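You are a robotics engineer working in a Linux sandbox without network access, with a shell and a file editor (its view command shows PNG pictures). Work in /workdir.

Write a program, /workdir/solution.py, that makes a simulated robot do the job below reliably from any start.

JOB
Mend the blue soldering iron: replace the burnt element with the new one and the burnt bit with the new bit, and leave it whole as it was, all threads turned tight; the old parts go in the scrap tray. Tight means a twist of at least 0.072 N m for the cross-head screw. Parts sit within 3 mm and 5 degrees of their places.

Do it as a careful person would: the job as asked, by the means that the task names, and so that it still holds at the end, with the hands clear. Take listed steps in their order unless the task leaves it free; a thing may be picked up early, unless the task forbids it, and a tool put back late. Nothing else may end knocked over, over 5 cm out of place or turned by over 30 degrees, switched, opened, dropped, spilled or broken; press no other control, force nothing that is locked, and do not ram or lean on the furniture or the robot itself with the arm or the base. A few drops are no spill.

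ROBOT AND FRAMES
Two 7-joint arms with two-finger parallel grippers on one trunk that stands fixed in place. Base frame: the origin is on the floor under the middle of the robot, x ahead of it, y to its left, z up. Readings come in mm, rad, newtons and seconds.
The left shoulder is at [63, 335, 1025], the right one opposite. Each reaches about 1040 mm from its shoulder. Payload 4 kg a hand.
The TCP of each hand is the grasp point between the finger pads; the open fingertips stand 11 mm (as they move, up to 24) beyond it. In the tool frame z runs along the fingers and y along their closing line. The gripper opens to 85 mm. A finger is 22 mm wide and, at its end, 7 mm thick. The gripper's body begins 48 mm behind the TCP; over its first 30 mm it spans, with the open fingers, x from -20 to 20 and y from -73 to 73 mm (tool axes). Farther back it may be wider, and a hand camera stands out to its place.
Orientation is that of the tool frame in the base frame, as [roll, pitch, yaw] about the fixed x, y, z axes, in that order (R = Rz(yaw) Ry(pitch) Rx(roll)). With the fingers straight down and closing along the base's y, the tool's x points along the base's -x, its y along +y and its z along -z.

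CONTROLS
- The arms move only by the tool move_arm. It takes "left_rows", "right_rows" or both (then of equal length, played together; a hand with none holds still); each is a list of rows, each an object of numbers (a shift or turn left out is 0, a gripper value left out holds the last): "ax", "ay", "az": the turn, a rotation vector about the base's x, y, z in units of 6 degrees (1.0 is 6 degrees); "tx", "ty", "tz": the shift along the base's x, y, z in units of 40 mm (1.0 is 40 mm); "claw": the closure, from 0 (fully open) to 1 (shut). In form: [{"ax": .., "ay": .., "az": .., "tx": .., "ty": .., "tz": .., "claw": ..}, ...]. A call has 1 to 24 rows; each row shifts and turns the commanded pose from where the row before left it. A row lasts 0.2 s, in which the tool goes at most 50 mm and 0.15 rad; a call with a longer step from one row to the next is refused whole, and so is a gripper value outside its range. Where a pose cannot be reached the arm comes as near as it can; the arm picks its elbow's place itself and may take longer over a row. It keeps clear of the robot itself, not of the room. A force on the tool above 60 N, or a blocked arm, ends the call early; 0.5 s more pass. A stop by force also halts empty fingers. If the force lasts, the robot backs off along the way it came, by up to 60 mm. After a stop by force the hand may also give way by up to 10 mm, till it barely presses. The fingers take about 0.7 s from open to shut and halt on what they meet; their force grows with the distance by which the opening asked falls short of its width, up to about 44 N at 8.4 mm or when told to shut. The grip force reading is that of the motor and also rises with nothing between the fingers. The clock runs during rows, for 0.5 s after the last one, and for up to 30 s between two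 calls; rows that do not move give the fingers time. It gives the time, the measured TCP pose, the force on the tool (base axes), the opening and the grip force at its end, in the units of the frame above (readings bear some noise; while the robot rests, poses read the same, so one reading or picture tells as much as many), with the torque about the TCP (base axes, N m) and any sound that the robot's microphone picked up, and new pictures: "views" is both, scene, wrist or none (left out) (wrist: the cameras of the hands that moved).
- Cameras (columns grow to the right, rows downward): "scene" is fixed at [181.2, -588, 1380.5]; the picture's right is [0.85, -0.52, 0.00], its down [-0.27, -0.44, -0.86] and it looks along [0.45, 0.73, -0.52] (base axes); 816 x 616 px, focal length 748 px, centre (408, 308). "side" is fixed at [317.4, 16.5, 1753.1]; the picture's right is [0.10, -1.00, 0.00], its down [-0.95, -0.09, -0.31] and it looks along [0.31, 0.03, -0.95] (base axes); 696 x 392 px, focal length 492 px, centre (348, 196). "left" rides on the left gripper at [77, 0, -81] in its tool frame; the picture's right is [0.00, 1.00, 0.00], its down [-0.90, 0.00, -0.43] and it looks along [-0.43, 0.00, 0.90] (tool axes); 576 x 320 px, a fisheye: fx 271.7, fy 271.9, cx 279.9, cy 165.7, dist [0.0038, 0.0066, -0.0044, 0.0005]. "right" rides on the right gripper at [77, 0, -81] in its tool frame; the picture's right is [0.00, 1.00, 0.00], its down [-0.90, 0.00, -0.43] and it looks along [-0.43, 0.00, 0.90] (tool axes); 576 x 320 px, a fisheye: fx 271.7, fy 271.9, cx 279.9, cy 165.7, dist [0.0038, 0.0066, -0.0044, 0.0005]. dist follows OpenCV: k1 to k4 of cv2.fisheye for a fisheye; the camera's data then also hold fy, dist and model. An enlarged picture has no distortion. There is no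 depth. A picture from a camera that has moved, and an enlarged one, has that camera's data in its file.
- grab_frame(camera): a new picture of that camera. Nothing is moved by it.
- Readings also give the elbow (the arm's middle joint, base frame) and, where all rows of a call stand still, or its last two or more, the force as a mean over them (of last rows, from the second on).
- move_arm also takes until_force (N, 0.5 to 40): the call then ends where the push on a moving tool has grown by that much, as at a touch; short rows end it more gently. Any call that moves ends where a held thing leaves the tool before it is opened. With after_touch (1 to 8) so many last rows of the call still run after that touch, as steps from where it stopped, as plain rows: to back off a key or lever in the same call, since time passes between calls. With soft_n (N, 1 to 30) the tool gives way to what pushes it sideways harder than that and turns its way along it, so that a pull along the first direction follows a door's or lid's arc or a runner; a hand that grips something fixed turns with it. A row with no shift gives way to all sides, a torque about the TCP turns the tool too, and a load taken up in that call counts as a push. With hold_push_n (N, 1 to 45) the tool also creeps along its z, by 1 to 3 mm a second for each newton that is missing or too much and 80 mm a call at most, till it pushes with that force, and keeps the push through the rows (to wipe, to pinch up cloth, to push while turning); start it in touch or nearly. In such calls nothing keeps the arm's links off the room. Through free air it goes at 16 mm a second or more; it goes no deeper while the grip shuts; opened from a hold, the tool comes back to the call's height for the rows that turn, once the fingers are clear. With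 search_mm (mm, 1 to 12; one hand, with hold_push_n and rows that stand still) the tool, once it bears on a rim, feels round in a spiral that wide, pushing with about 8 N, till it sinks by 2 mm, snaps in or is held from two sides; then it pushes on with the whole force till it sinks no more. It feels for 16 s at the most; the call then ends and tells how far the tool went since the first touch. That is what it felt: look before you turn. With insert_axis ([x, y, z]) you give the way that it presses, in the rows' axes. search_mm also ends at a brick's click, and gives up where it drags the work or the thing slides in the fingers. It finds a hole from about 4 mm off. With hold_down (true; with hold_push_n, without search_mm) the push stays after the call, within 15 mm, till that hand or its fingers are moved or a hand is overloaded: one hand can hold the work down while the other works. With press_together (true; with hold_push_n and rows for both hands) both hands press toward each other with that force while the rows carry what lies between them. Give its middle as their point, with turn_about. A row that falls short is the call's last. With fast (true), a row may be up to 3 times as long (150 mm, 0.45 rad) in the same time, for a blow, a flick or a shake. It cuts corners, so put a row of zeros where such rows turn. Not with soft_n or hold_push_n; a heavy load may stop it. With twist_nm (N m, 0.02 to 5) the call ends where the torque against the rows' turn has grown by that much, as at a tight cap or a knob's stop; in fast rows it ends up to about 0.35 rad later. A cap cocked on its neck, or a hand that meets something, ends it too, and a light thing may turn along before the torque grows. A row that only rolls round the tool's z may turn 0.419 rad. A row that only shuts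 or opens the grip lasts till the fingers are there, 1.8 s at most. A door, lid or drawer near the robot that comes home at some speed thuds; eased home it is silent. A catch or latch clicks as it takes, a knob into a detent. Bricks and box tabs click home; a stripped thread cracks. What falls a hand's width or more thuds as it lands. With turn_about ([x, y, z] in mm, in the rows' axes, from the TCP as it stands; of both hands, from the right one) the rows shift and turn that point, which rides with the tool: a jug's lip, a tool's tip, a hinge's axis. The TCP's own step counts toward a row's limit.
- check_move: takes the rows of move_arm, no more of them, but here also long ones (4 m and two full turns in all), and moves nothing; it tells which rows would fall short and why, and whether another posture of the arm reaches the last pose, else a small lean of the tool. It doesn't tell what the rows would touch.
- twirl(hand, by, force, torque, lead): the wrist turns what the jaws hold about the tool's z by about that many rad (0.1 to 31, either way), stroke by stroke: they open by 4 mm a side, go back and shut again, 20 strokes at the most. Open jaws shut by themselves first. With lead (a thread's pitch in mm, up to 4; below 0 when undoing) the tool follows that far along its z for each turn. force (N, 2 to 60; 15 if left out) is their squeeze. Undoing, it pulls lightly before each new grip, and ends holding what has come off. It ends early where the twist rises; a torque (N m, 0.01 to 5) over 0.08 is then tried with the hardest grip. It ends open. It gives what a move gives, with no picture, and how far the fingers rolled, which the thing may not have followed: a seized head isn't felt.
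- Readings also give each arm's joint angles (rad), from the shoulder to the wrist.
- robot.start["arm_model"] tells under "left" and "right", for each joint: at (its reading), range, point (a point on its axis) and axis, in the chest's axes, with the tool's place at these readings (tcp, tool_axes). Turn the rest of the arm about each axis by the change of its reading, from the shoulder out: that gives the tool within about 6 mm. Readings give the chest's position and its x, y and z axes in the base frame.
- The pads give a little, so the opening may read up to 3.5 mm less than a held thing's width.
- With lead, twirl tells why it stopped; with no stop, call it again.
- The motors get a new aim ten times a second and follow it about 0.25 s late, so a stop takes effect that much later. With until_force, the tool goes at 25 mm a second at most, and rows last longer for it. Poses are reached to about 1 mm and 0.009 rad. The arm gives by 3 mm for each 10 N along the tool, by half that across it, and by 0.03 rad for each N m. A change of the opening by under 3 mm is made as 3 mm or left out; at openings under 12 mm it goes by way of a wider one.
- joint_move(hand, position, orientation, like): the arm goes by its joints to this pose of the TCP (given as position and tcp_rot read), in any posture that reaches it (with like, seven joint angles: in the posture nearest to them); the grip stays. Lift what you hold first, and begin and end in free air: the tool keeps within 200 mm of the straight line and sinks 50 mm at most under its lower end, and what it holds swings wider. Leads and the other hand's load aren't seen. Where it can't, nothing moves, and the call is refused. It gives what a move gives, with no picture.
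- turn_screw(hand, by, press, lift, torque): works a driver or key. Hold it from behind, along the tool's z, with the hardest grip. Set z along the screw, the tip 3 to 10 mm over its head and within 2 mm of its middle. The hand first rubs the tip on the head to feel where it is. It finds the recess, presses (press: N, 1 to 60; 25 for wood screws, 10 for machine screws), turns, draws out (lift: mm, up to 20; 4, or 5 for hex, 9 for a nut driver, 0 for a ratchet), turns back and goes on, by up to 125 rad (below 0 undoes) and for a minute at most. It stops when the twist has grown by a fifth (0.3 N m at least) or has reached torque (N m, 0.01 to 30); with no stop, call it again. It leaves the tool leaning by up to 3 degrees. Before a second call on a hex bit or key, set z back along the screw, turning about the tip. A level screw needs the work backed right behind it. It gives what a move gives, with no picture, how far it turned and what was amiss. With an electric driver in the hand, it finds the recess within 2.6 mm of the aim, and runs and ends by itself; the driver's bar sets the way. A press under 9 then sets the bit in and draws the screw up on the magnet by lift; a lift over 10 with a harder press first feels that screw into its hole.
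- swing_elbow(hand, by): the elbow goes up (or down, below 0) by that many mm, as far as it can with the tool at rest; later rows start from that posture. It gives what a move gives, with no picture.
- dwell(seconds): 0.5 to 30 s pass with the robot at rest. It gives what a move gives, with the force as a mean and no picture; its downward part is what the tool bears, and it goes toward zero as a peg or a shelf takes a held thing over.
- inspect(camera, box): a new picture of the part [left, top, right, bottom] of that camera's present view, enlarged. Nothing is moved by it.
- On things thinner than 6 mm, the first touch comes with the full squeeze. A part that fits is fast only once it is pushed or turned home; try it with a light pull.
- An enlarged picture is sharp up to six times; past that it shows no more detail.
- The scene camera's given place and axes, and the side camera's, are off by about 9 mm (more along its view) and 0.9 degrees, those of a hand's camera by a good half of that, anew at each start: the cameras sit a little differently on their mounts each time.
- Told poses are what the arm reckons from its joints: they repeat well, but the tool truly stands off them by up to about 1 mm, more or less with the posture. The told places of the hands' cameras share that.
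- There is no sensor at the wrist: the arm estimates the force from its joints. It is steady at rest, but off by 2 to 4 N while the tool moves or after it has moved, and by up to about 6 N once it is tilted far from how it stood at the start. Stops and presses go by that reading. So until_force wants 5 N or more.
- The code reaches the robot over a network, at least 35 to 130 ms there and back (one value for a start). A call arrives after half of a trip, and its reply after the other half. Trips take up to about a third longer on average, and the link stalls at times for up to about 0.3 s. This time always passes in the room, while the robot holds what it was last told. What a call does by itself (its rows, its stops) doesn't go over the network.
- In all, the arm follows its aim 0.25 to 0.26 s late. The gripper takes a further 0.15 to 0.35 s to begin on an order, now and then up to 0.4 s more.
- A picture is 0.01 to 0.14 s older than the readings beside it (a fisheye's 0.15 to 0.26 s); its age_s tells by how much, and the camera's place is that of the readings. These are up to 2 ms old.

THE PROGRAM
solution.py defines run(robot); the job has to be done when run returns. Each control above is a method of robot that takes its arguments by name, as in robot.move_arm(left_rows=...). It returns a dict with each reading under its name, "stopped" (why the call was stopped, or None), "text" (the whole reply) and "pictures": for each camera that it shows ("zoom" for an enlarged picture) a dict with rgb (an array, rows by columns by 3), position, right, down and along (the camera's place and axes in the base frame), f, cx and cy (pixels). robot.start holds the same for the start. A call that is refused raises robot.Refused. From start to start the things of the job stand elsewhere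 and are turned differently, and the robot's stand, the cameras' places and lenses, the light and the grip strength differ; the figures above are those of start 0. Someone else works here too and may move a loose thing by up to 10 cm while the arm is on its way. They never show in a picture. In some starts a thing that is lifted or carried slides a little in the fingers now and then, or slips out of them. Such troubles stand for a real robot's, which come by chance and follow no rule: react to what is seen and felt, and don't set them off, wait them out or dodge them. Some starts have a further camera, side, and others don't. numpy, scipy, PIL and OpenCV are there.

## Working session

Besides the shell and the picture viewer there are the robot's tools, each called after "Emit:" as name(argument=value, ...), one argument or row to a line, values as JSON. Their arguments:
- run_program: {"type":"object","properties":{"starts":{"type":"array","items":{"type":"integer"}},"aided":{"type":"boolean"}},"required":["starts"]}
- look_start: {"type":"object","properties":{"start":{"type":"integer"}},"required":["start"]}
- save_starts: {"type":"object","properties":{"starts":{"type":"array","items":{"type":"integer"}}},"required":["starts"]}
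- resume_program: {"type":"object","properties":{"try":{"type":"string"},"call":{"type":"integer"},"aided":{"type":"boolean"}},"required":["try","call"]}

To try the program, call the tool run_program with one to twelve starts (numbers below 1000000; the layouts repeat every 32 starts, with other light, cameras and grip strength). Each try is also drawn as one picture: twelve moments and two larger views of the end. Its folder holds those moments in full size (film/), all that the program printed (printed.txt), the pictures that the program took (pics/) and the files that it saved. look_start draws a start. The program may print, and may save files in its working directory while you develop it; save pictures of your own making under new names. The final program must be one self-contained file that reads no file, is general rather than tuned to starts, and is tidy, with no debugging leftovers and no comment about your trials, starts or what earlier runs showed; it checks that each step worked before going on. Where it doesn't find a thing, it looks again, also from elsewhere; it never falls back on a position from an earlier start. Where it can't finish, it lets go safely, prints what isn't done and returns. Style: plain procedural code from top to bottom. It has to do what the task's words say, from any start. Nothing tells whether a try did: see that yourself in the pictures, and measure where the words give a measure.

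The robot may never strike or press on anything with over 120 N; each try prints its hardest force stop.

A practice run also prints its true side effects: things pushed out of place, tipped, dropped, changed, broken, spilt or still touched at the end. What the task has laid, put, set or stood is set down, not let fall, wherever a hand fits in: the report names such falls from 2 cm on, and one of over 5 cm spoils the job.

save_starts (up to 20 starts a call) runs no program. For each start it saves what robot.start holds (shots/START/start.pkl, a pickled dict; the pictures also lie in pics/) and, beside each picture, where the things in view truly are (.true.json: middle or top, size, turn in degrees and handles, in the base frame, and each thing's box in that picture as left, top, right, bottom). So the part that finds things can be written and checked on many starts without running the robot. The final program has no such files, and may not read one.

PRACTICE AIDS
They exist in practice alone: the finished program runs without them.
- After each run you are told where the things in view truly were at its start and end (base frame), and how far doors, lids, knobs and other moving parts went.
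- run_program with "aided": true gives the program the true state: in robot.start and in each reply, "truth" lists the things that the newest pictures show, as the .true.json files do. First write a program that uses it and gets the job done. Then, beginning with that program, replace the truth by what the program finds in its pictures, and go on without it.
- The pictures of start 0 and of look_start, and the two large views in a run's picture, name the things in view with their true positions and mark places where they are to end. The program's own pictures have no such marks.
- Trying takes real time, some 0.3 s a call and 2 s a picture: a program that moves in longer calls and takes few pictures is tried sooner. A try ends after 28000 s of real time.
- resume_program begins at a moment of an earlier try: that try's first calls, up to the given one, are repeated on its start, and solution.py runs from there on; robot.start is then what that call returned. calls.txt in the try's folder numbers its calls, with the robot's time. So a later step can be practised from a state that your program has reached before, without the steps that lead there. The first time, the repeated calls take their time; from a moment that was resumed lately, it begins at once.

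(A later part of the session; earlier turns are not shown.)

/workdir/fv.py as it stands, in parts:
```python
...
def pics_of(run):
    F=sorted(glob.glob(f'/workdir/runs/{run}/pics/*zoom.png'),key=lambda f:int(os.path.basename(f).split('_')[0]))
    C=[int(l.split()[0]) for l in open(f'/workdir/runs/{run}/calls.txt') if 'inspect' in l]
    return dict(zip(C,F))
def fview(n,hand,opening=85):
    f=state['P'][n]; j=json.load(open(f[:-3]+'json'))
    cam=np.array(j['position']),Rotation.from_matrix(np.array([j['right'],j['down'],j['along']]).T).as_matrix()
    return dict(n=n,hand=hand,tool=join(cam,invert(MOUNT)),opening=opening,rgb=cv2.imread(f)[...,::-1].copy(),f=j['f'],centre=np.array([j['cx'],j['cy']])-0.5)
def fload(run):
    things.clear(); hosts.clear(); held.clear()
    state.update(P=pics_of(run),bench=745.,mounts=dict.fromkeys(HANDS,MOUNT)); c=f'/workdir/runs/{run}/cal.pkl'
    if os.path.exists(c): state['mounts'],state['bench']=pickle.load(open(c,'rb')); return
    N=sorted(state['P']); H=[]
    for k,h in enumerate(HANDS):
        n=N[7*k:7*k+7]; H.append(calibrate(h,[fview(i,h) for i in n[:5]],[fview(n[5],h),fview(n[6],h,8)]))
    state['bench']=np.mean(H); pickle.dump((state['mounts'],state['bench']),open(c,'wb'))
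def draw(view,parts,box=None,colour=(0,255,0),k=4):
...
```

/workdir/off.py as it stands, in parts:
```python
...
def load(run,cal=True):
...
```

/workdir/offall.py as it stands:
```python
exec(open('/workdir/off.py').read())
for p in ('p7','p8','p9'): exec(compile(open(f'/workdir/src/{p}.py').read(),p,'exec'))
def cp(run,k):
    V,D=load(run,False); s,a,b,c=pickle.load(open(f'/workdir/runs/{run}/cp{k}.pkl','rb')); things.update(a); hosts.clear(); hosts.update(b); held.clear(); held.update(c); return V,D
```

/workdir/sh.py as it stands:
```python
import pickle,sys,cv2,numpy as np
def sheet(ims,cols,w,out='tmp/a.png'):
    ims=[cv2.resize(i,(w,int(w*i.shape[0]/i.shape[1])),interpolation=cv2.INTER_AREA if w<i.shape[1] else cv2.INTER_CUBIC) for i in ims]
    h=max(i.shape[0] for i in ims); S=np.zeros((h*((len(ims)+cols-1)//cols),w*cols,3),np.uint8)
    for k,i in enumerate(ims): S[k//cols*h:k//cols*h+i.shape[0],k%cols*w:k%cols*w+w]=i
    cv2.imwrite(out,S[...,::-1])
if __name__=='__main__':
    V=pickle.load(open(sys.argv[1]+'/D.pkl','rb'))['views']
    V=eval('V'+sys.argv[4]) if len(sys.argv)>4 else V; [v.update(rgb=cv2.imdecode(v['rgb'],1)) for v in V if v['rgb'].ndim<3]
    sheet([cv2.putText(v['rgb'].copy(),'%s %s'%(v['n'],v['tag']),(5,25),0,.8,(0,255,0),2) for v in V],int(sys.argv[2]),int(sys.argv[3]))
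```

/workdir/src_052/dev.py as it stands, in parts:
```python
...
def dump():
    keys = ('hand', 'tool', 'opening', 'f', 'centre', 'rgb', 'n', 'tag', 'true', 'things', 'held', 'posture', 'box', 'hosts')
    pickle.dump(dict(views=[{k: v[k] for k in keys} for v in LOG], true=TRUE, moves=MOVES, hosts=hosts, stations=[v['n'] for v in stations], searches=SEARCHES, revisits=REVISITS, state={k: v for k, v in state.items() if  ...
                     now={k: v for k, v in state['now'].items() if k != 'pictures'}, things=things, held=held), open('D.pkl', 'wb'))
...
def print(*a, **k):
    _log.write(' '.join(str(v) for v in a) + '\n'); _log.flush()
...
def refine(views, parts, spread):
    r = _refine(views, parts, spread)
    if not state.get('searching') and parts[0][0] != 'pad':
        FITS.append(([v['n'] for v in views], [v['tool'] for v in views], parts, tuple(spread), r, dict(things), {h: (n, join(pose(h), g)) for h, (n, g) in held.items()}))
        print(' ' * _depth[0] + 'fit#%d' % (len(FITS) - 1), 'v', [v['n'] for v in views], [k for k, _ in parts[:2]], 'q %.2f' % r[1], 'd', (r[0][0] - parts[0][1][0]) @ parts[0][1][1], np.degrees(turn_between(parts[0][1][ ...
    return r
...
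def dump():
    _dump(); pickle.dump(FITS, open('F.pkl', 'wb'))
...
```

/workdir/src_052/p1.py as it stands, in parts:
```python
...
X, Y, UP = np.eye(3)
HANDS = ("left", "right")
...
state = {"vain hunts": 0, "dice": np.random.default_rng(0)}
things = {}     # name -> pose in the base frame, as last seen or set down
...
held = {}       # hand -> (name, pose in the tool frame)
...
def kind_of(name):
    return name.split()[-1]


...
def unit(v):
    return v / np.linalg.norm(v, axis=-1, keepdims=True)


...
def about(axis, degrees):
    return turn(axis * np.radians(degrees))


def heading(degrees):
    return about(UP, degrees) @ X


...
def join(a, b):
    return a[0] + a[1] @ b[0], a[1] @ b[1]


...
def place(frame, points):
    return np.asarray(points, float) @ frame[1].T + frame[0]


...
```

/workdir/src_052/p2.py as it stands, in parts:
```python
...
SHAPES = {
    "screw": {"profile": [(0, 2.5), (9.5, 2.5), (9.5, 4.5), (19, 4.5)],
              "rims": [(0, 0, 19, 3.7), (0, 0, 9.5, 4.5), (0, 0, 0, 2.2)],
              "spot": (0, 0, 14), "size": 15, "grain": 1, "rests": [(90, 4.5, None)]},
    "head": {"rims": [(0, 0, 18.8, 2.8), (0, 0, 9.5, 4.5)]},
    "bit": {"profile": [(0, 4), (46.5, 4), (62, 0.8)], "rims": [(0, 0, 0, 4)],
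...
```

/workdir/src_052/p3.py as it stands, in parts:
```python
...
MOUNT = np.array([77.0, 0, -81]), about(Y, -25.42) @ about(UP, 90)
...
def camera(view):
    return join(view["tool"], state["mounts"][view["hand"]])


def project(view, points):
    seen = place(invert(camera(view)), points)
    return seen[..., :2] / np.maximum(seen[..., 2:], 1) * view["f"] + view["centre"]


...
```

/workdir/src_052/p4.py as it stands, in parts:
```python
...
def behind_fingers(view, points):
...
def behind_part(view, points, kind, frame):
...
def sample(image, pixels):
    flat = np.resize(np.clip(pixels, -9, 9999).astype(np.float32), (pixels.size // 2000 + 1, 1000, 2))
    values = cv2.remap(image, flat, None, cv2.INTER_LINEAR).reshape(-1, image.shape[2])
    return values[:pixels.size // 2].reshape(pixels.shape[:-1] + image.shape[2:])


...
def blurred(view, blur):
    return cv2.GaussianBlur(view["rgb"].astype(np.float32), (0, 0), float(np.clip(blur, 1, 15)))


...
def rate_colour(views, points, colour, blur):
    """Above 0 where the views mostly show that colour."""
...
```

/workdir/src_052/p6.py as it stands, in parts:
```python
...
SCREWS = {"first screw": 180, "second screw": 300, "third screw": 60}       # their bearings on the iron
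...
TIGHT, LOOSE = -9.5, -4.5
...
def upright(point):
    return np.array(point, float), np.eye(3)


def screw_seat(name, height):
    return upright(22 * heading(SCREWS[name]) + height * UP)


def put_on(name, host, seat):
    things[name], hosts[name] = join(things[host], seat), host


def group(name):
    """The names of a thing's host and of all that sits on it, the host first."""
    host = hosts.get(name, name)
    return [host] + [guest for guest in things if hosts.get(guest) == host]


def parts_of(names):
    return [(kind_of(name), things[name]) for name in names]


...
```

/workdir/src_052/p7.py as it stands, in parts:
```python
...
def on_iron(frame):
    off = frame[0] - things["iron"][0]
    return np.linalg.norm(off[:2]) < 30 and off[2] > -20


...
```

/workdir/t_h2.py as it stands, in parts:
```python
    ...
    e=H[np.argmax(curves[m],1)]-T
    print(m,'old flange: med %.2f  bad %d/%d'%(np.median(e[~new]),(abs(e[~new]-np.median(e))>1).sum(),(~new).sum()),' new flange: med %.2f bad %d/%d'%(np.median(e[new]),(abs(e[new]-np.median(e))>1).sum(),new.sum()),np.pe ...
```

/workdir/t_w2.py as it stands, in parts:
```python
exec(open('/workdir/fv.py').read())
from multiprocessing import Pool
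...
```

View /workdir/tmp/a.png

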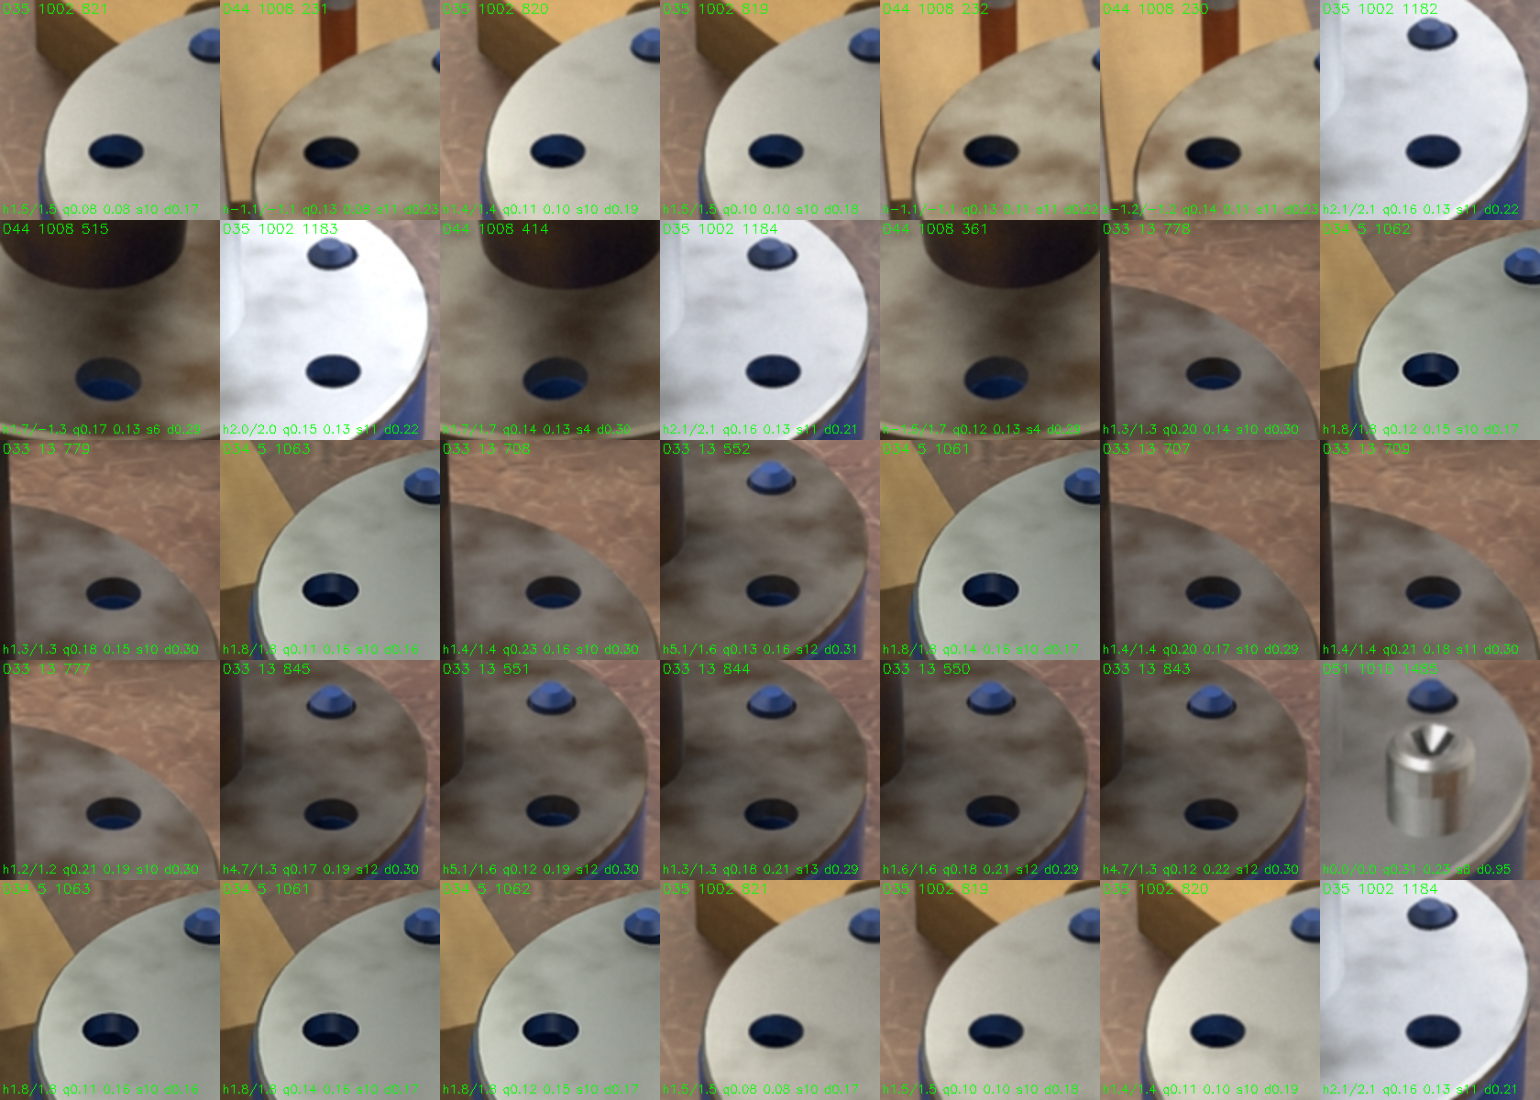

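```bash
cd /workdir && cat > t1.py <<'E'
exec(open('/workdir/fv.py').read())
from sh import sheet
fload('051_start1011'); ims=[]
for n,h,op in ((541,'left',9),(553,'left',17),(555,'left',17),(557,'left',17),(575,'right',85),(577,'right',85),(580,'right',85),(636,'right',85)):
    v=fview(n,h,op); things.clear()
    f=(np.array([640,-165,740.]) if n==541 else np.array([635.4,-163.2,739.6]),about(UP,-69.3))
    fr,q=refine([v],[('rack',f)],(1.5,1.5,0.3,0,0,1)); things['rack']=fr
    for name,hole in zip(SCREWS,(-60,-30,0)): put_on(name,'rack',upright((hole,0,12.5)))
    print(n,fr[0],q,[(round(r[1],2),(r[0][0]+19*r[0][1][:,2]-things[s][0]-19*UP)@fr[1]) for s in SCREWS for r in [refine([v],parts_of([s]),(1.5,1.5,0.3,3,3,0))]])
    r=int(v['f']/np.linalg.norm(camera(v)[0]-fr[0])*45)
    ims.append(cv2.resize(draw(v,parts_of(group('rack')),(place(fr,(-30,0,24)),r),k=4),(600,600),interpolation=cv2.INTER_AREA))
sheet(ims,4,390)
E
python t1.py
```

```text
541 [ 639.65 -165.19  739.92] 0.7841453745242585 [(np.float64(0.57), array([1.6 , 0.12, 0.01])), (np.float64(0.6), array([1.54, 0.41, 0.03])), (np.float64(0.03), array([-0.02, -0.09, -0.  ]))]
553 [ 634.36 -162.62  739.44] 0.8351940837039844 [(np.float64(0.42), array([ 1.73, -0.24, -0.01])), (np.float64(0.37), array([-0.02, -0.62, -0.02])), (np.float64(0.53), array([ 1.56, -0.66,  0.01]))]
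555 [ 634.54 -162.76  739.5 ] 0.8817238144110888 [(np.float64(0.16), array([ 0.06, -0.04, -0.  ])), (0, array([0., 0., 0.])), (np.float64(0.49), array([ 1.26, -0.48,  0.01]))]
557 [ 634.6  -163.02  739.54] 0.8651018712705779 [(0, array([0., 0., 0.])), (0, array([0., 0., 0.])), (np.float64(0.57), array([ 1.46, -0.46,  0.01]))]
575 [ 635.43 -163.15  739.59] 0.8057851239669421 [(np.float64(0.67), array([ 0.62, -0.18, -0.01])), (np.float64(0.62), array([-0.83, -0.8 ,  0.01])), (np.float64(0.38), array([-0.03, -0.38,  0.  ]))]
577 [ 635.26 -162.88  739.72] 0.7916666666666666 [(np.float64(0.6), array([ 0.79, -0.13, -0.01])), (np.float64(0.55), array([-0.91, -1.01, -0.  ])), (np.float64(0.7), array([ 1.13, -0.82, -0.  ]))]
580 [ 635.34 -162.82  739.66] 0.8118551058660854 [(np.float64(0.48), array([ 0.8 , -0.11, -0.02])), (np.float64(0.53), array([-0.7 , -1.18, -0.01])), (np.float64(0.6), array([ 1.2 , -0.85, -0.04]))]
636 [ 635.05 -162.89  739.68] 0.8299380653782895 [(np.float64(0.08), array([-0.53,  0.75,  0.  ])), (np.float64(0.55), array([-0.94, -1.  , -0.  ])), (np.float64(0.64), array([ 1.01, -0.78, -0.  ]))]
```

View /workdir/tmp/a.png

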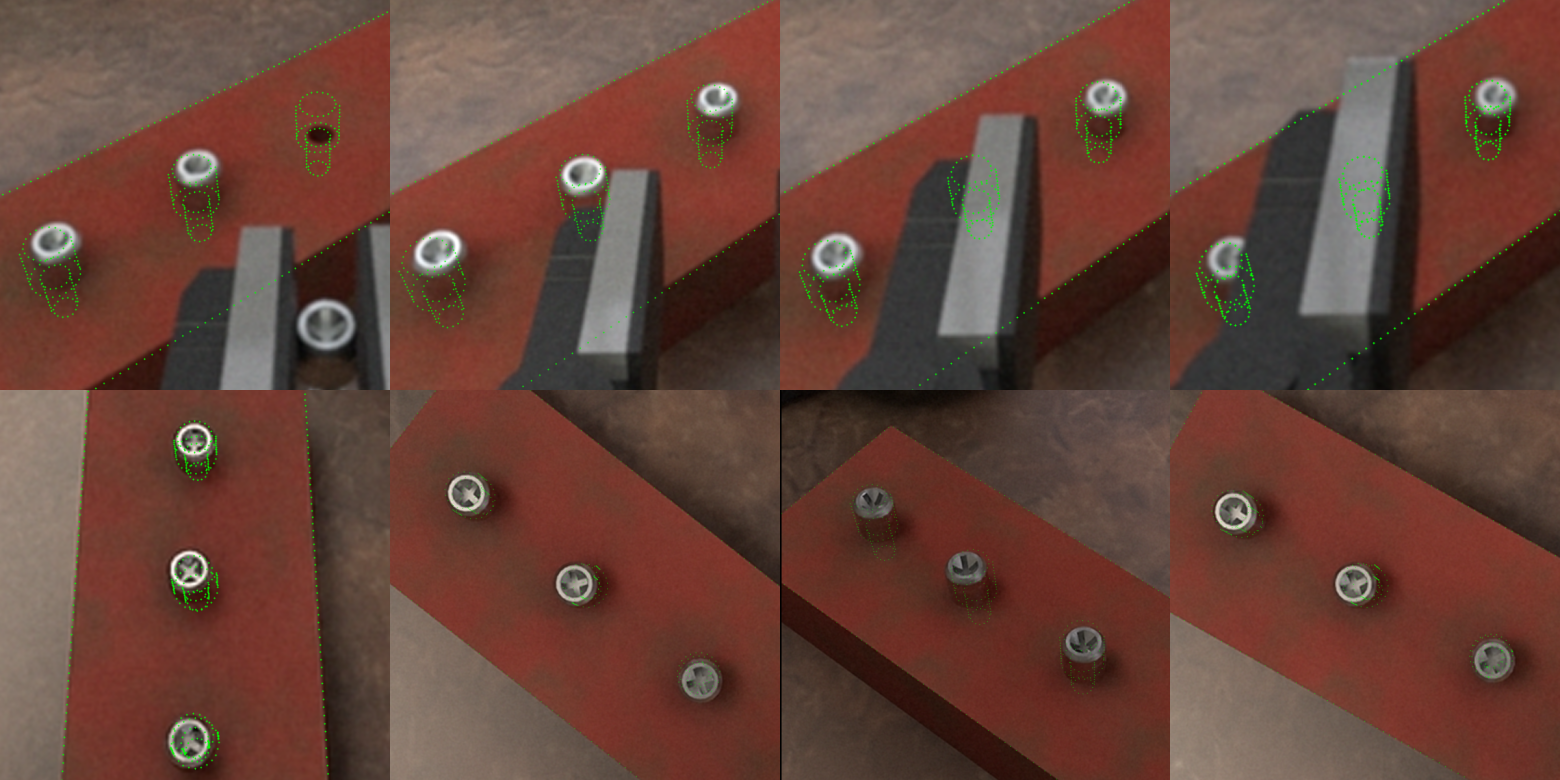

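```bash
cd /workdir && sed -n 120,200p src/dev.py; cat off.py | head -40; ls runs/*/D.pkl | tr '\n' ' '; grep -h -B3 -A1 "seen_at" runs/050_start1001/log.txt | head -40
```

```text
    r = _js(hand, angles)
    if not r: print('  JOINT STEP FAILED', hand, reading(hand, 'joint angles'), angles)
    if r and hand in held and np.linalg.norm(pose(hand)[0] - state['lifted']) > 50: force_drop(hand, 'way')
    return r
trace('take_stations', args=False, after=lambda r, *a: 'lean %.1f' % np.degrees(np.arccos(-r[2, 2])))
trace('confirm')
trace('watch', args=False, after=lambda r, *a: 'tip %s grip %s' % (driver_tip(), place(held['left'][1], (0, 0, 43))))
DROPS = {}
def force_drop(hand, when):
    if state['tag'] == 'survey': return
    key = (int(state['tag']), when)
    plan = DROPS.get(str([round(v) for v in state['robot'].start['left_position']]), [])
    if hand in held and key in plan:
        plan.remove(key)
        print('FORCED DROP', key, held[hand][0], hf(hand)[0])
        set_fingers(hand, 50); call('dwell', seconds=1)
        if (key[0], 'fake') in plan:
            name = held.pop(hand)[0]; put_on(name, 'iron', screw_seat(name, LOOSE)); park(hand); raise Fake()
        check_grip(hand, 'left the tool')
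class Fake(Exception): pass
_gl = grip_and_lift
def grip_and_lift(hand, *a):
    r = _gl(hand, *a)
    state['lifted'] = pose(hand)[0]
    if r: force_drop(hand, 'lift')
    return r
_sg = see_grasp
def see_grasp(hand, *a, **k):
    force_drop(hand, 'route')
    return _sg(hand, *a, **k)
_hunt = hunt
def hunt(name, *p):
    try: _hunt(name, *p)
    finally: print('HUNTED', name, _fmt(things.get(name)), [(t['centre'], t['tilt'], t['yaw']) for t in TRUE.get('cross-head screw' if 'screw' in name else TN.get(name, name), [])])
_dump = dump
def dump():
    _dump(); pickle.dump(FITS, open('F.pkl', 'wb'))
def traced(step):
    def g(*a):
        import traceback
        try: return step(*a)
        except Exception:
            print(traceback.format_exc()[-900:]); dump(); raise
    return g
def run(robot):
    import traceback, copy
    t0 = time.time()
    state.update(robot=robot, now=robot.start, bench=745.0, mounts=dict.fromkeys(HANDS, MOUNT), calls=0)
    first = 0; lost = []
    if RESUME:
        first = RESUME[1]; s, a, b, c = pickle.load(open('/workdir/runs/%s/cp%d.pkl' % RESUME, 'rb'))
        state.update(s); things.update(a); hosts.update(b); held.update(c)
    else: state['arms'] = robot.start['arm_model']
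    try:
        for k, (title, step, args) in enumerate(steps()):
            if k < first or k in SKIP: continue
            if k > LAST: break
            pickle.dump(({k: v for k, v in state.items() if k not in ('robot', 'now', 'first views')}, things, hosts, held), open('cp%d.pkl' % k, 'wb'))
            print('=== step', k, title, 'call', state['calls'], 't', state['now']['time_s'], 'real', int(time.time() - t0))
            state['tag'] = 'survey' if k == 0 else str(k)
            drill = str([round(v) for v in robot.start['left_position']]) in DROPS
            if drill:
                if k == 11 and any('screw' in str(n) for n in lost) or args and args[0] in lost: continue
                if time.time() - t0 > 5000: break
                state['until'] = time.time() + (2000 if k in (2, 11) else 900)
                try: ok = attempt(title, traced(step), args)
                except Fake: ok = True
                except TimeUp: ok = False; print('TIME UP'); clear_hands()
                state['until'] = 1e18; dump()
                if not ok:
                    print('GAVE UP'); lost.append(args and args[0])
                    if k in (0, 2, 7) or k in (3, 4, 5, 6) and hosts.get(args[0]) == 'iron': break
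            elif not attempt(title, traced(step), args): print('GAVE UP'); break
        print('=== END call', state['calls'], 't', state['now']['time_s'], 'real', int(time.time() - t0))
        pickle.dump(({k: v for k, v in state.items() if k not in ('robot', 'now', 'first views')}, things, hosts, held), open('cpend.pkl', 'wb'))
    except Exception:
        print(traceback.format_exc()[-1500:])
    dump()
import pickle,os,sys
for p in ('p1','p2','p3','p4','p5','p6'):
    if os.path.exists(f'/workdir/src/{p}.py'): exec(compile(open(f'/workdir/src/{p}.py').read(),p,'exec'))
from sh import sheet
np.set_printoptions(precision=2,suppress=True,linewidth=200)
def load(run,cal=True):
    D=pickle.load(open(f'/workdir/runs/{run}/D.pkl','rb')); V=D['views']; [v.update(rgb=cv2.imdecode(v['rgb'],1)) for v in V if v['rgb'].ndim<3]; state.clear(); state["vain hunts"]=0; state.update(D["state"]); things.clear(); state['now']=D['now']
    stations[:]=[v for v in V if v['n'] in D.get('stations',())]
    if cal and state['mounts']['left'][0][0]==77:
        f=f'/workdir/runs/{run}/cal.pkl'
        if not os.path.exists(f):
            z=[calibrate(h,[v for v in V if v['hand']==h and v['tag']=='survey'],[v for v in V if v['hand']==h and v['tag'] in('open','shut')]) for h in HANDS]
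            pickle.dump((state['mounts'],z),open(f,'wb'))
        state['mounts'],z=pickle.load(open(f,'rb')); state['bench']=np.mean(z)
    return V,D
def draw(v,parts,im=None,spacing=1.5,occl=True):
    im=v['rgb'].copy() if im is None else im
    for kind,f in parts:
        P,U,N=[a[0] for a in outline(v,kind,f[0][None],f[1][None],spacing)]
        hid=~N.any(1)
        if occl:
            if kind!='pad': hid|=behind_fingers(v,P)
            for k,g in parts: hid|=behind_part(v,P,k,g)
        for u in U[~hid]:
            if abs(u).max()<5000: cv2.circle(im,tuple(np.round(u*16).astype(int)),10,(0,255,0),-1,cv2.LINE_AA,4)
    return im
def old(run):
    out=[]
    for e in pickle.load(open(f'/workdir/runs/{run}/D.pkl','rb'))['log']:
        p=e['pic']
        if 'along' not in p or e['hand'] not in HANDS: continue
        A=Rotation.from_matrix(np.array([p[k] for k in('right','down','along')]).T).as_matrix()
        out.append(dict(hand=e['hand'],tool=join((np.array(p['position']),A),invert(MOUNT)),opening=e['w'][e['hand']],f=p['f'],centre=np.array([p['cx'],p['cy']])-.5,rgb=p['rgb'],tag=e['tag'],truth=e['truth']))
    return out
import json,glob
def pics(run,hand,opening):
    out=[]
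    for f in sorted(glob.glob(f'/workdir/runs/{run}/pics/*zoom.json')):
        p=json.load(open(f))
        A=Rotation.from_matrix(np.array([p[k] for k in('right','down','along')]).T).as_matrix()
runs/010_start1/D.pkl runs/010_start17/D.pkl runs/010_start20/D.pkl runs/010_start27/D.pkl runs/010_start5/D.pkl runs/010_start8/D.pkl runs/019_start0/D.pkl runs/020_start0/D.pkl runs/020_start1/D.pkl runs/020_start20/D.pkl runs/020_start7/D.pkl runs/021_start2/D.pkl runs/022_start2/D.pkl runs/023_start2/D.pkl runs/025_start0/D.pkl runs/025_start1/D.pkl runs/025_start3/D.pkl runs/025_start5/D.pkl runs/027_start0/D.pkl runs/027_start1/D.pkl runs/027_start3/D.pkl runs/027_start5/D.pkl runs/028_start0/D.pkl runs/028_start1/D.pkl runs/028_start2/D.pkl runs/028_start5/D.pkl runs/029_start0/D.pkl runs/029_start17/D.pkl runs/029_start27/D.pkl runs/029_start6/D.pkl runs/030_start11/D.pkl runs/030_start30/D.pkl runs/030_start38/D.pkl runs/030_start48/D.pkl runs/031_start21/D.pkl runs/031_start28/D.pkl runs/031_start4/D.pkl runs/031_start9/D.pkl runs/032_start13/D.pkl runs/032_start18/D.pkl runs/032_start26/D.pkl runs/032_start7/D.pkl runs/033_start13/D.pkl runs/033_start18/D.pkl runs/033_start26/D.pkl runs/033_start7/D.pkl runs/034_start16/D.pkl runs/034_start27/D.pkl runs/034_start3/D.pkl runs/034_start5/D.pkl runs/037_start1002/D.pkl runs/037_start2/D.pkl runs/050_start1001/D.pkl runs/050_start1002/D.pkl runs/050_start1006/D.pkl runs/050_start1008/D.pkl 
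```

```bash
cd /workdir && cat > t_s1.py <<'E'
# seen_at on present screws and on vacant holes, from the dev runs
import os; os.environ['OMP_NUM_THREADS']=os.environ['OPENBLAS_NUM_THREADS']='1'
exec(open('/workdir/offall.py').read())
from multiprocessing import Pool
SHAPES['screw2']=dict(SHAPES['screw'],rims=[(0,0,19,2.7),(0,0,18,4.5),(0,0,9.5,4.5)])
def measure(v,f):
    out=[refine([v],[(k,f)],s)[1] for k in ('screw','screw2') for s in ((0.7,0.7,1.5,0.7,0.7,0),(1.3,1.3,1,3,3,0))]
    return out
def job(run):
    cv2.setNumThreads(1)
    try: F=pickle.load(open(f'runs/{run}/F.pkl','rb'))
    except Exception: return []
    V,D=load(run,False); VN={v['n']:v for v in V}; out=[]
    for ns,tools,parts,spread,r,th,hd in F:
        if spread[:3]!=(0.7,0.7,1.5): continue
        v=dict(VN[ns[0]],tool=tools[0]); things.clear(); things.update(th); held.clear(); kind,f=parts[0]
        host='iron' if on_iron(f) else 'rack' if kind=='screw' else 'spares'
        if kind!='screw': out.append(dict(run=run,n=ns[0],kind=kind,host=host,q=[r[1]],there=None)); continue
        cases=[(f,None)]
        seats=[screw_seat(s,LOOSE) for s in SCREWS] if host=='iron' else [upright((h,0,12.5)) for h in (-60,-30,0)]
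        for s in seats:
            g=join(things[host],s)
            if all(np.linalg.norm((g[0]-o[0])[:2])>8 for n,o in things.items() if 'screw' in n): cases.append((g,False))
        for g,there in cases:
            mouth=np.r_[g[0][:2],things[host][0][2]+22*(host=='rack')]; px=project(v,mouth)
            if there is False and ((px<15).any() or (px>560).any() or behind_fingers(v,mouth[None])[0] or any(behind_part(v,mouth[None]+0.3*UP,kind_of(n),o)[0] for n,o in things.items())): continue
            z=v['f']/np.linalg.norm(camera(v)[0]-mouth); k=int(14*z); c=project(v,mouth+4*UP).astype(int)
            crop=cv2.resize(np.pad(v['rgb'],((k,k),(k,k),(0,0)))[c[1]:c[1]+2*k,c[0]:c[0]+2*k],(120,120))
            toward=unit((camera(v)[0]-mouth)*(1,1,0)); pts=mouth+np.outer((0,0.8,1.6),toward)
            out.append(dict(run=run,n=ns[0],kind=kind,host=host,q=measure(v,g),there=there,crop=crop,rgb=sample(blurred(v,0.4*z),project(v,pts)),blue=rate_colour([v],pts,'blue',0.4)))
    return out
R=[os.path.basename(os.path.dirname(f)) for f in sorted(glob.glob('runs/0[2-5]*/F.pkl')) if f[5:8]>='028']
with Pool(2) as P: W=sum(P.map(job,R,1),[])
pickle.dump(W,open('tmp/S.pkl','wb')); print(len(W))
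E
time timeout 570 python t_s1.py
```

```text
588
real	0m48.882s
user	1m28.408s
sys	0m5.871s
```

```bash
cd /workdir && cat > t_s2.py <<'E'
import pickle,numpy as np,cv2
from sh import sheet
R=pickle.load(open('tmp/S.pkl','rb')); np.set_printoptions(precision=2,suppress=True,linewidth=170)
for k in sorted({(r['kind'],r['host'],str(r['there'])) for r in R}):
    S=[r for r in R if (r['kind'],r['host'],str(r['there']))==k]; Q=np.array([r['q'] for r in S])
    print(k,len(S))
    for j in range(Q.shape[1]): print('   low',np.sort(Q[:,j])[:14],'med %.2f'%np.median(Q[:,j]),'high',np.sort(Q[:,j])[-4:])
def im(r): return cv2.putText(cv2.putText(cv2.resize(r['crop'],(200,200)),'%s %d'%(r['run'].replace('_start',' '),r['n']),(2,14),0,0.5,(0,255,0),1),'%.2f %.2f %.2f %.2f b%.1f'%(*r['q'],r['blue'].max()),(2,192),0,0.42,(0,255,0),1)
I=[]
for host in ('iron','rack'):
    I+=sorted([r for r in R if r['kind']=='screw' and r['host']==host and r['there'] is None],key=lambda r:r['q'][0])[:16]
    I+=sorted([r for r in R if r['kind']=='screw' and r['host']==host and r['there'] is False],key=lambda r:-r['q'][1])[:8]
sheet([im(r) for r in I],8,190)
E
python t_s2.py
```

```text
('bit', 'iron', 'None') 54
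   low [0.02 0.02 0.02 0.04 0.04 0.05 0.06 0.06 0.06 0.06 0.07 0.07 0.07 0.07] med 0.12 high [0.8  0.81 0.81 0.81]
('bit', 'spares', 'None') 22
   low [0.01 0.01 0.01 0.05 0.06 0.1  0.1  0.11 0.12 0.13 0.13 0.14 0.59 0.69] med 0.14 high [0.77 0.79 0.8  0.8 ]
('element', 'iron', 'None') 44
   low [0.3  0.39 0.44 0.51 0.51 0.52 0.52 0.52 0.52 0.52 0.52 0.52 0.53 0.53] med 0.68 high [0.91 0.91 0.92 0.94]
('screw', 'iron', 'False') 163
   low [0.01 0.02 0.03 0.03 0.04 0.04 0.04 0.04 0.04 0.04 0.04 0.05 0.05 0.05] med 0.10 high [0.57 0.59 0.6  0.67]
   low [0.   0.01 0.01 0.02 0.02 0.02 0.03 0.03 0.03 0.04 0.04 0.04 0.04 0.05] med 0.11 high [0.59 0.66 0.69 0.69]
   low [0.01 0.02 0.02 0.02 0.03 0.03 0.03 0.03 0.03 0.03 0.04 0.04 0.04 0.04] med 0.11 high [0.6  0.61 0.61 0.62]
   low [0.   0.   0.   0.01 0.01 0.01 0.01 0.02 0.02 0.02 0.02 0.02 0.02 0.03] med 0.12 high [0.59 0.6  0.6  0.64]
('screw', 'iron', 'None') 142
   low [0.03 0.03 0.04 0.04 0.05 0.05 0.05 0.05 0.05 0.05 0.05 0.05 0.06 0.06] med 0.51 high [0.71 0.73 0.73 0.77]
   low [0.02 0.04 0.04 0.05 0.05 0.05 0.05 0.05 0.05 0.06 0.06 0.06 0.06 0.06] med 0.51 high [0.7  0.73 0.74 0.76]
   low [0.04 0.04 0.05 0.05 0.05 0.05 0.05 0.05 0.06 0.06 0.06 0.06 0.06 0.06] med 0.52 high [0.7  0.71 0.71 0.73]
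   low [0.02 0.02 0.03 0.03 0.03 0.04 0.04 0.04 0.05 0.05 0.05 0.05 0.05 0.05] med 0.57 high [0.72 0.72 0.72 0.74]
('screw', 'rack', 'False') 78
   low [0.   0.   0.   0.   0.   0.   0.   0.   0.   0.   0.   0.01 0.01 0.01] med 0.02 high [0.07 0.09 0.09 0.1 ]
   low [0.   0.   0.   0.   0.   0.   0.   0.   0.01 0.01 0.01 0.01 0.01 0.01] med 0.02 high [0.11 0.11 0.14 0.15]
   low [0.01 0.01 0.01 0.01 0.01 0.01 0.01 0.01 0.01 0.01 0.01 0.01 0.01 0.01] med 0.03 high [0.08 0.1  0.11 0.14]
   low [0.   0.01 0.01 0.01 0.01 0.01 0.01 0.01 0.01 0.01 0.01 0.01 0.01 0.01] med 0.03 high [0.11 0.11 0.14 0.15]
('screw', 'rack', 'None') 85
   low [0.   0.   0.   0.01 0.01 0.01 0.01 0.01 0.01 0.01 0.01 0.01 0.01 0.01] med 0.12 high [0.63 0.64 0.65 0.66]
   low [0.   0.   0.   0.   0.01 0.01 0.01 0.01 0.01 0.01 0.01 0.01 0.01 0.01] med 0.27 high [0.64 0.64 0.65 0.69]
   low [0.   0.   0.01 0.01 0.01 0.01 0.01 0.01 0.01 0.02 0.02 0.02 0.02 0.02] med 0.21 high [0.64 0.64 0.65 0.66]
   low [0.   0.   0.01 0.01 0.01 0.01 0.01 0.01 0.01 0.02 0.02 0.02 0.02 0.02] med 0.27 high [0.64 0.65 0.66 0.68]
```

```bash
cd /workdir && cat >> t_s2.py <<'E'
I=sorted([r for r in R if r['kind']=='screw' and r['host']=='iron' and 0.17<max(r['q'][:2]) and r['q'][0]<0.47],key=lambda r:r['q'][0])
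J=sorted([r for r in R if r['kind']=='screw' and r['host']=='rack' and 0.12<max(r['q'][:2]) and r['q'][0]<0.47],key=lambda r:r['q'][0])
print(len(I),len(J)); I=I[::max(1,len(I)//40)][:50]+J[:20]
sheet([im(r) for r in I],10,158)
E
python t_s2.py | tail -1
```

```text
38 17
```

View /workdir/tmp/a.png

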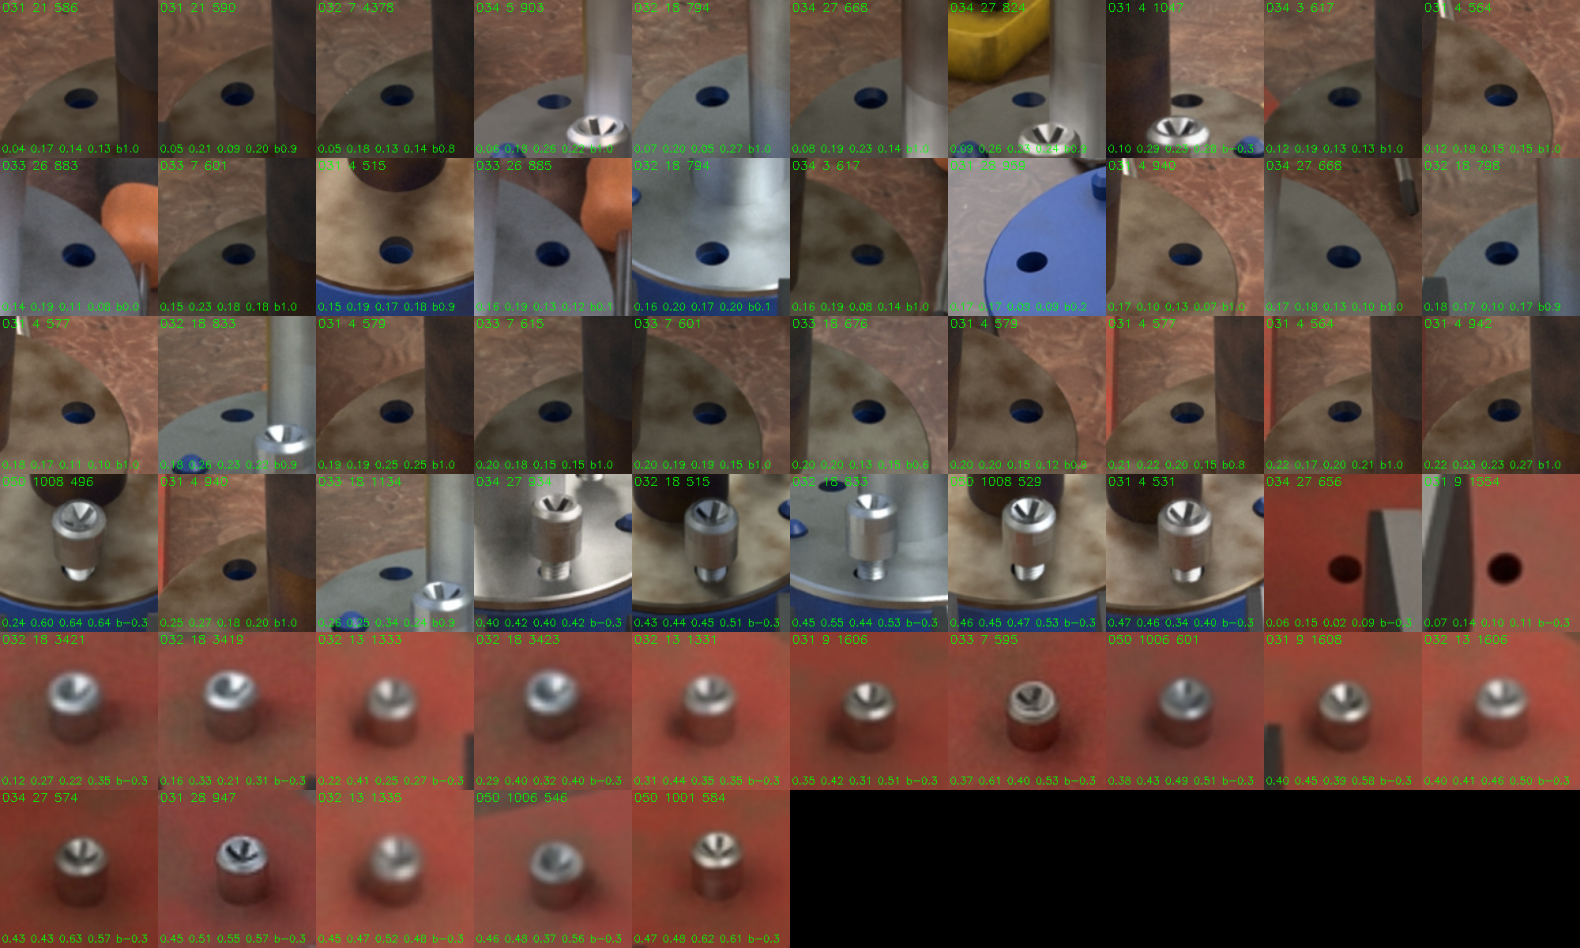

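```bash
cd /workdir && cat > t_w4.py <<'E'
exec(open('/workdir/fv.py').read())
W=pickle.load(open('tmp/W.pkl','rb')); R=pickle.load(open('tmp/W2.pkl','rb')); S=pickle.load(open('tmp/S.pkl','rb'))
RN={(r['run'],r['n']):r for r in R}; out=[]; last=None
for run,n,fr,name in W:
    if run!=last: state.update(P=pics_of(run),bench=740.,mounts=dict.fromkeys(HANDS,MOUNT)); last=run
    v=fview(n,'right',60); mouth=place(fr,22*heading(SCREWS[name])); z=v['f']/np.linalg.norm(camera(v)[0]-mouth)
    pts=mouth+np.outer((0,0.8,1.6),unit((camera(v)[0]-mouth)*(1,1,0))); rgb=np.log(sample(blurred(v,0.4*z),project(v,pts))+5)
    ring=np.array([mouth+1.3*heading(b) for b in range(0,360,45)])
    C=RN[run,n]['C']; out.append((run,n,(rgb[:,2]-rgb[:,0]).max(),rate_colour([v],pts,'blue',0.4).max(),rate_colour([v],ring,'blue',0.4).max(),C[:,3].max(),RN[run,n]['dark']))
A=np.array([o[2:] for o in out]); ab=(A[:,3]<0.225)&(A[:,4]<0.35)
print(ab.sum())
for j in range(3): print('absent',np.sort(A[ab,j])[:10],'present',np.sort(A[~ab,j])[-10:])
print([o[:2] for o in sorted([o for o,a in zip(out,ab) if not a],key=lambda o:-o[4])[:8]])
S=[r for r in S if r['kind']=='screw' and r['host']=='iron']; b=np.array([np.log((r['rgb'][:,2]+5)/(r['rgb'][:,0]+5)).max() for r in S]); pr=np.array([r['q'][1]>0.35 for r in S]); c=np.array([r['blue'].max() for r in S])
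print('absent',np.sort(b[~pr])[:24],'present',np.sort(b[pr])[-10:]); print('absent',np.sort(c[~pr])[:24],'present',np.sort(c[pr])[-10:])
E
time python t_w4.py
```

```text
Traceback (most recent call last):
  File "/workdir/t_w4.py", line 9, in <module>
    C=RN[run,n]['C']; out.append((run,n,(rgb[:,2]-rgb[:,0]).max(),rate_colour([v],pts,'blue',0.4).max(),rate_colour([v],ring,'blue',0.4).max(),C[:,3].max(),RN[run,n]['dark']))
                                                                                                                                                            ~~~~~~~~~^^^^^^^^
KeyError: 'dark'

real	0m0.563s
user	0m0.402s
sys	0m0.137s
```

```bash
cd /workdir && sed -i "s/RN\[run,n\]\['dark'\]/RN[run,n]['hole'].mean()\/RN[run,n]['ring'].mean()/" t_w4.py && time python t_w4.py
```

```text
21
absent [0.94 0.96 0.97 0.98 0.98 0.98 0.99 0.99 1.   1.  ] present [0.17 0.17 0.17 0.17 0.8  0.82 0.82 0.93 0.94 0.99]
absent [0.71 0.75 0.75 0.93 0.94 0.94 0.94 0.95 0.95 0.95] present [-0.22 -0.22 -0.2  -0.2   0.98  0.98  0.98  0.98  0.98  0.99]
absent [0.91 0.91 0.92 0.94 0.97 0.97 0.98 0.98 0.98 0.98] present [-0.12 -0.12 -0.11 -0.11  0.97  0.98  0.98  0.98  0.99  0.99]
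[('035_start1002', 1182), ('035_start1002', 1184), ('033_start13', 845), ('035_start1002', 1183), ('033_start13', 550), ('033_start13', 551), ('044_start1005', 849), ('044_start1005', 840)]
absent [0.04 0.15 0.21 0.48 0.5  0.53 0.54 0.58 0.58 0.61 0.62 0.65 0.65 0.69 0.73 0.77 0.79 0.85 0.92 0.93 0.95 0.96 1.   1.  ] present [0.13 0.13 0.13 0.14 0.14 0.18 0.2  0.21 0.23 0.29]
absent [-0.3  -0.3  -0.3  -0.3  -0.3  -0.3  -0.3  -0.3  -0.3  -0.3  -0.3  -0.3  -0.3  -0.3  -0.3  -0.3  -0.3  -0.3  -0.3  -0.24 -0.24 -0.2  -0.19 -0.16] present [-0.25 -0.25 -0.25 -0.24 -0.22 -0.06 -0.02  0.03  0.1   0.26]
real	1m1.496s
user	0m47.900s
sys	0m13.010s
```

```bash
cd /workdir && cat > t_w5.py <<'E'
import pickle,numpy as np,itertools
R=pickle.load(open('tmp/W2.pkl','rb')); np.set_printoptions(precision=2,suppress=True,linewidth=170)
R=[r for r in R if r['C'][:,3].max()>0.225]
D=[];M=[]
for r in R:
    C=r['C']; ok=C[:,4]<=0
    r['a']=C[np.argmax(C[:,1]*C[:,2]*ok)]; r['b']=C[np.argmax(C[:,1]*C[:,3]*ok)]; r['c']=C[np.argmax(C[:,1]*ok)]
    for k in (2,3):
        m=np.sort(C[:,1]*C[:,k]*ok)[::-1]; r['m%d'%k]=m[1]/m[0] if len(m)>1 else 0
print('differ',sum(r['a'][0]!=r['b'][0] for r in R),sum(r['c'][0]!=r['b'][0] for r in R))
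for k in ('m2','m3'): print(k,np.sort([r[k] for r in R])[-15:])
print([(r['run'],r['n'],r['C']) for r in sorted(R,key=lambda r:-r['m2'])[:3]])
for k,g in itertools.groupby(R,key=lambda r:(r['run'],r['name'])):
    g=[r for r in g if r['b'][0]<3.5]
    if len(g)>4:
        a=np.array([r['a'][5] for r in g]); b=np.array([r['b'][6] for r in g]); D+=list(zip(a-np.median(a),b-np.median(b),a,b))
D=np.abs(D); print(np.percentile(D,(50,90,99,100),axis=0))
print(np.sort([r['a'][2] for r in R])[:20],np.sort([r['b'][3] for r in R])[:20])
E
python t_w5.py
```

```text
differ 0 0
m2 [0.29 0.29 0.3  0.3  0.3  0.3  0.31 0.31 0.34 0.35 0.35 0.36 0.36 0.49 0.56]
m3 [0.32 0.32 0.33 0.33 0.33 0.33 0.34 0.34 0.34 0.35 0.37 0.37 0.42 0.43 0.47]
[('051_start1010', 883, array([[ 4.6 , 11.45,  0.21,  0.4 , -0.3 , -0.44,  0.12],
       [-0.8 ,  8.47,  0.16,  0.2 , -0.3 ,  0.06, -0.54]])), ('051_start1010', 867, array([[ 4.9 , 11.17,  0.22,  0.3 , -0.3 , -0.17, -0.46],
       [-0.4 ,  5.93,  0.2 ,  0.09, -0.3 ,  0.09, -0.13]])), ('035_start1004', 921, array([[ 0.2 , 12.96,  0.22,  0.38, -0.3 ,  0.17,  0.18],
       [ 5.4 , 12.54,  0.14,  0.28,  0.75,  0.19,  0.24],
       [ 2.  ,  6.75,  0.15,  0.24, -0.3 ,  0.2 ,  0.2 ]]))]
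[[0.02 0.03 0.1  0.1 ]
 [0.08 0.08 0.3  0.3 ]
 [0.4  0.35 0.57 0.55]
 [0.59 0.67 0.83 0.8 ]]
[0.11 0.15 0.16 0.16 0.18 0.18 0.18 0.19 0.2  0.2  0.2  0.21 0.21 0.22 0.22 0.22 0.22 0.22 0.22 0.22] [0.13 0.13 0.13 0.19 0.19 0.21 0.23 0.23 0.28 0.28 0.28 0.29 0.29 0.29 0.29 0.3  0.3  0.3  0.3  0.3 ]
```

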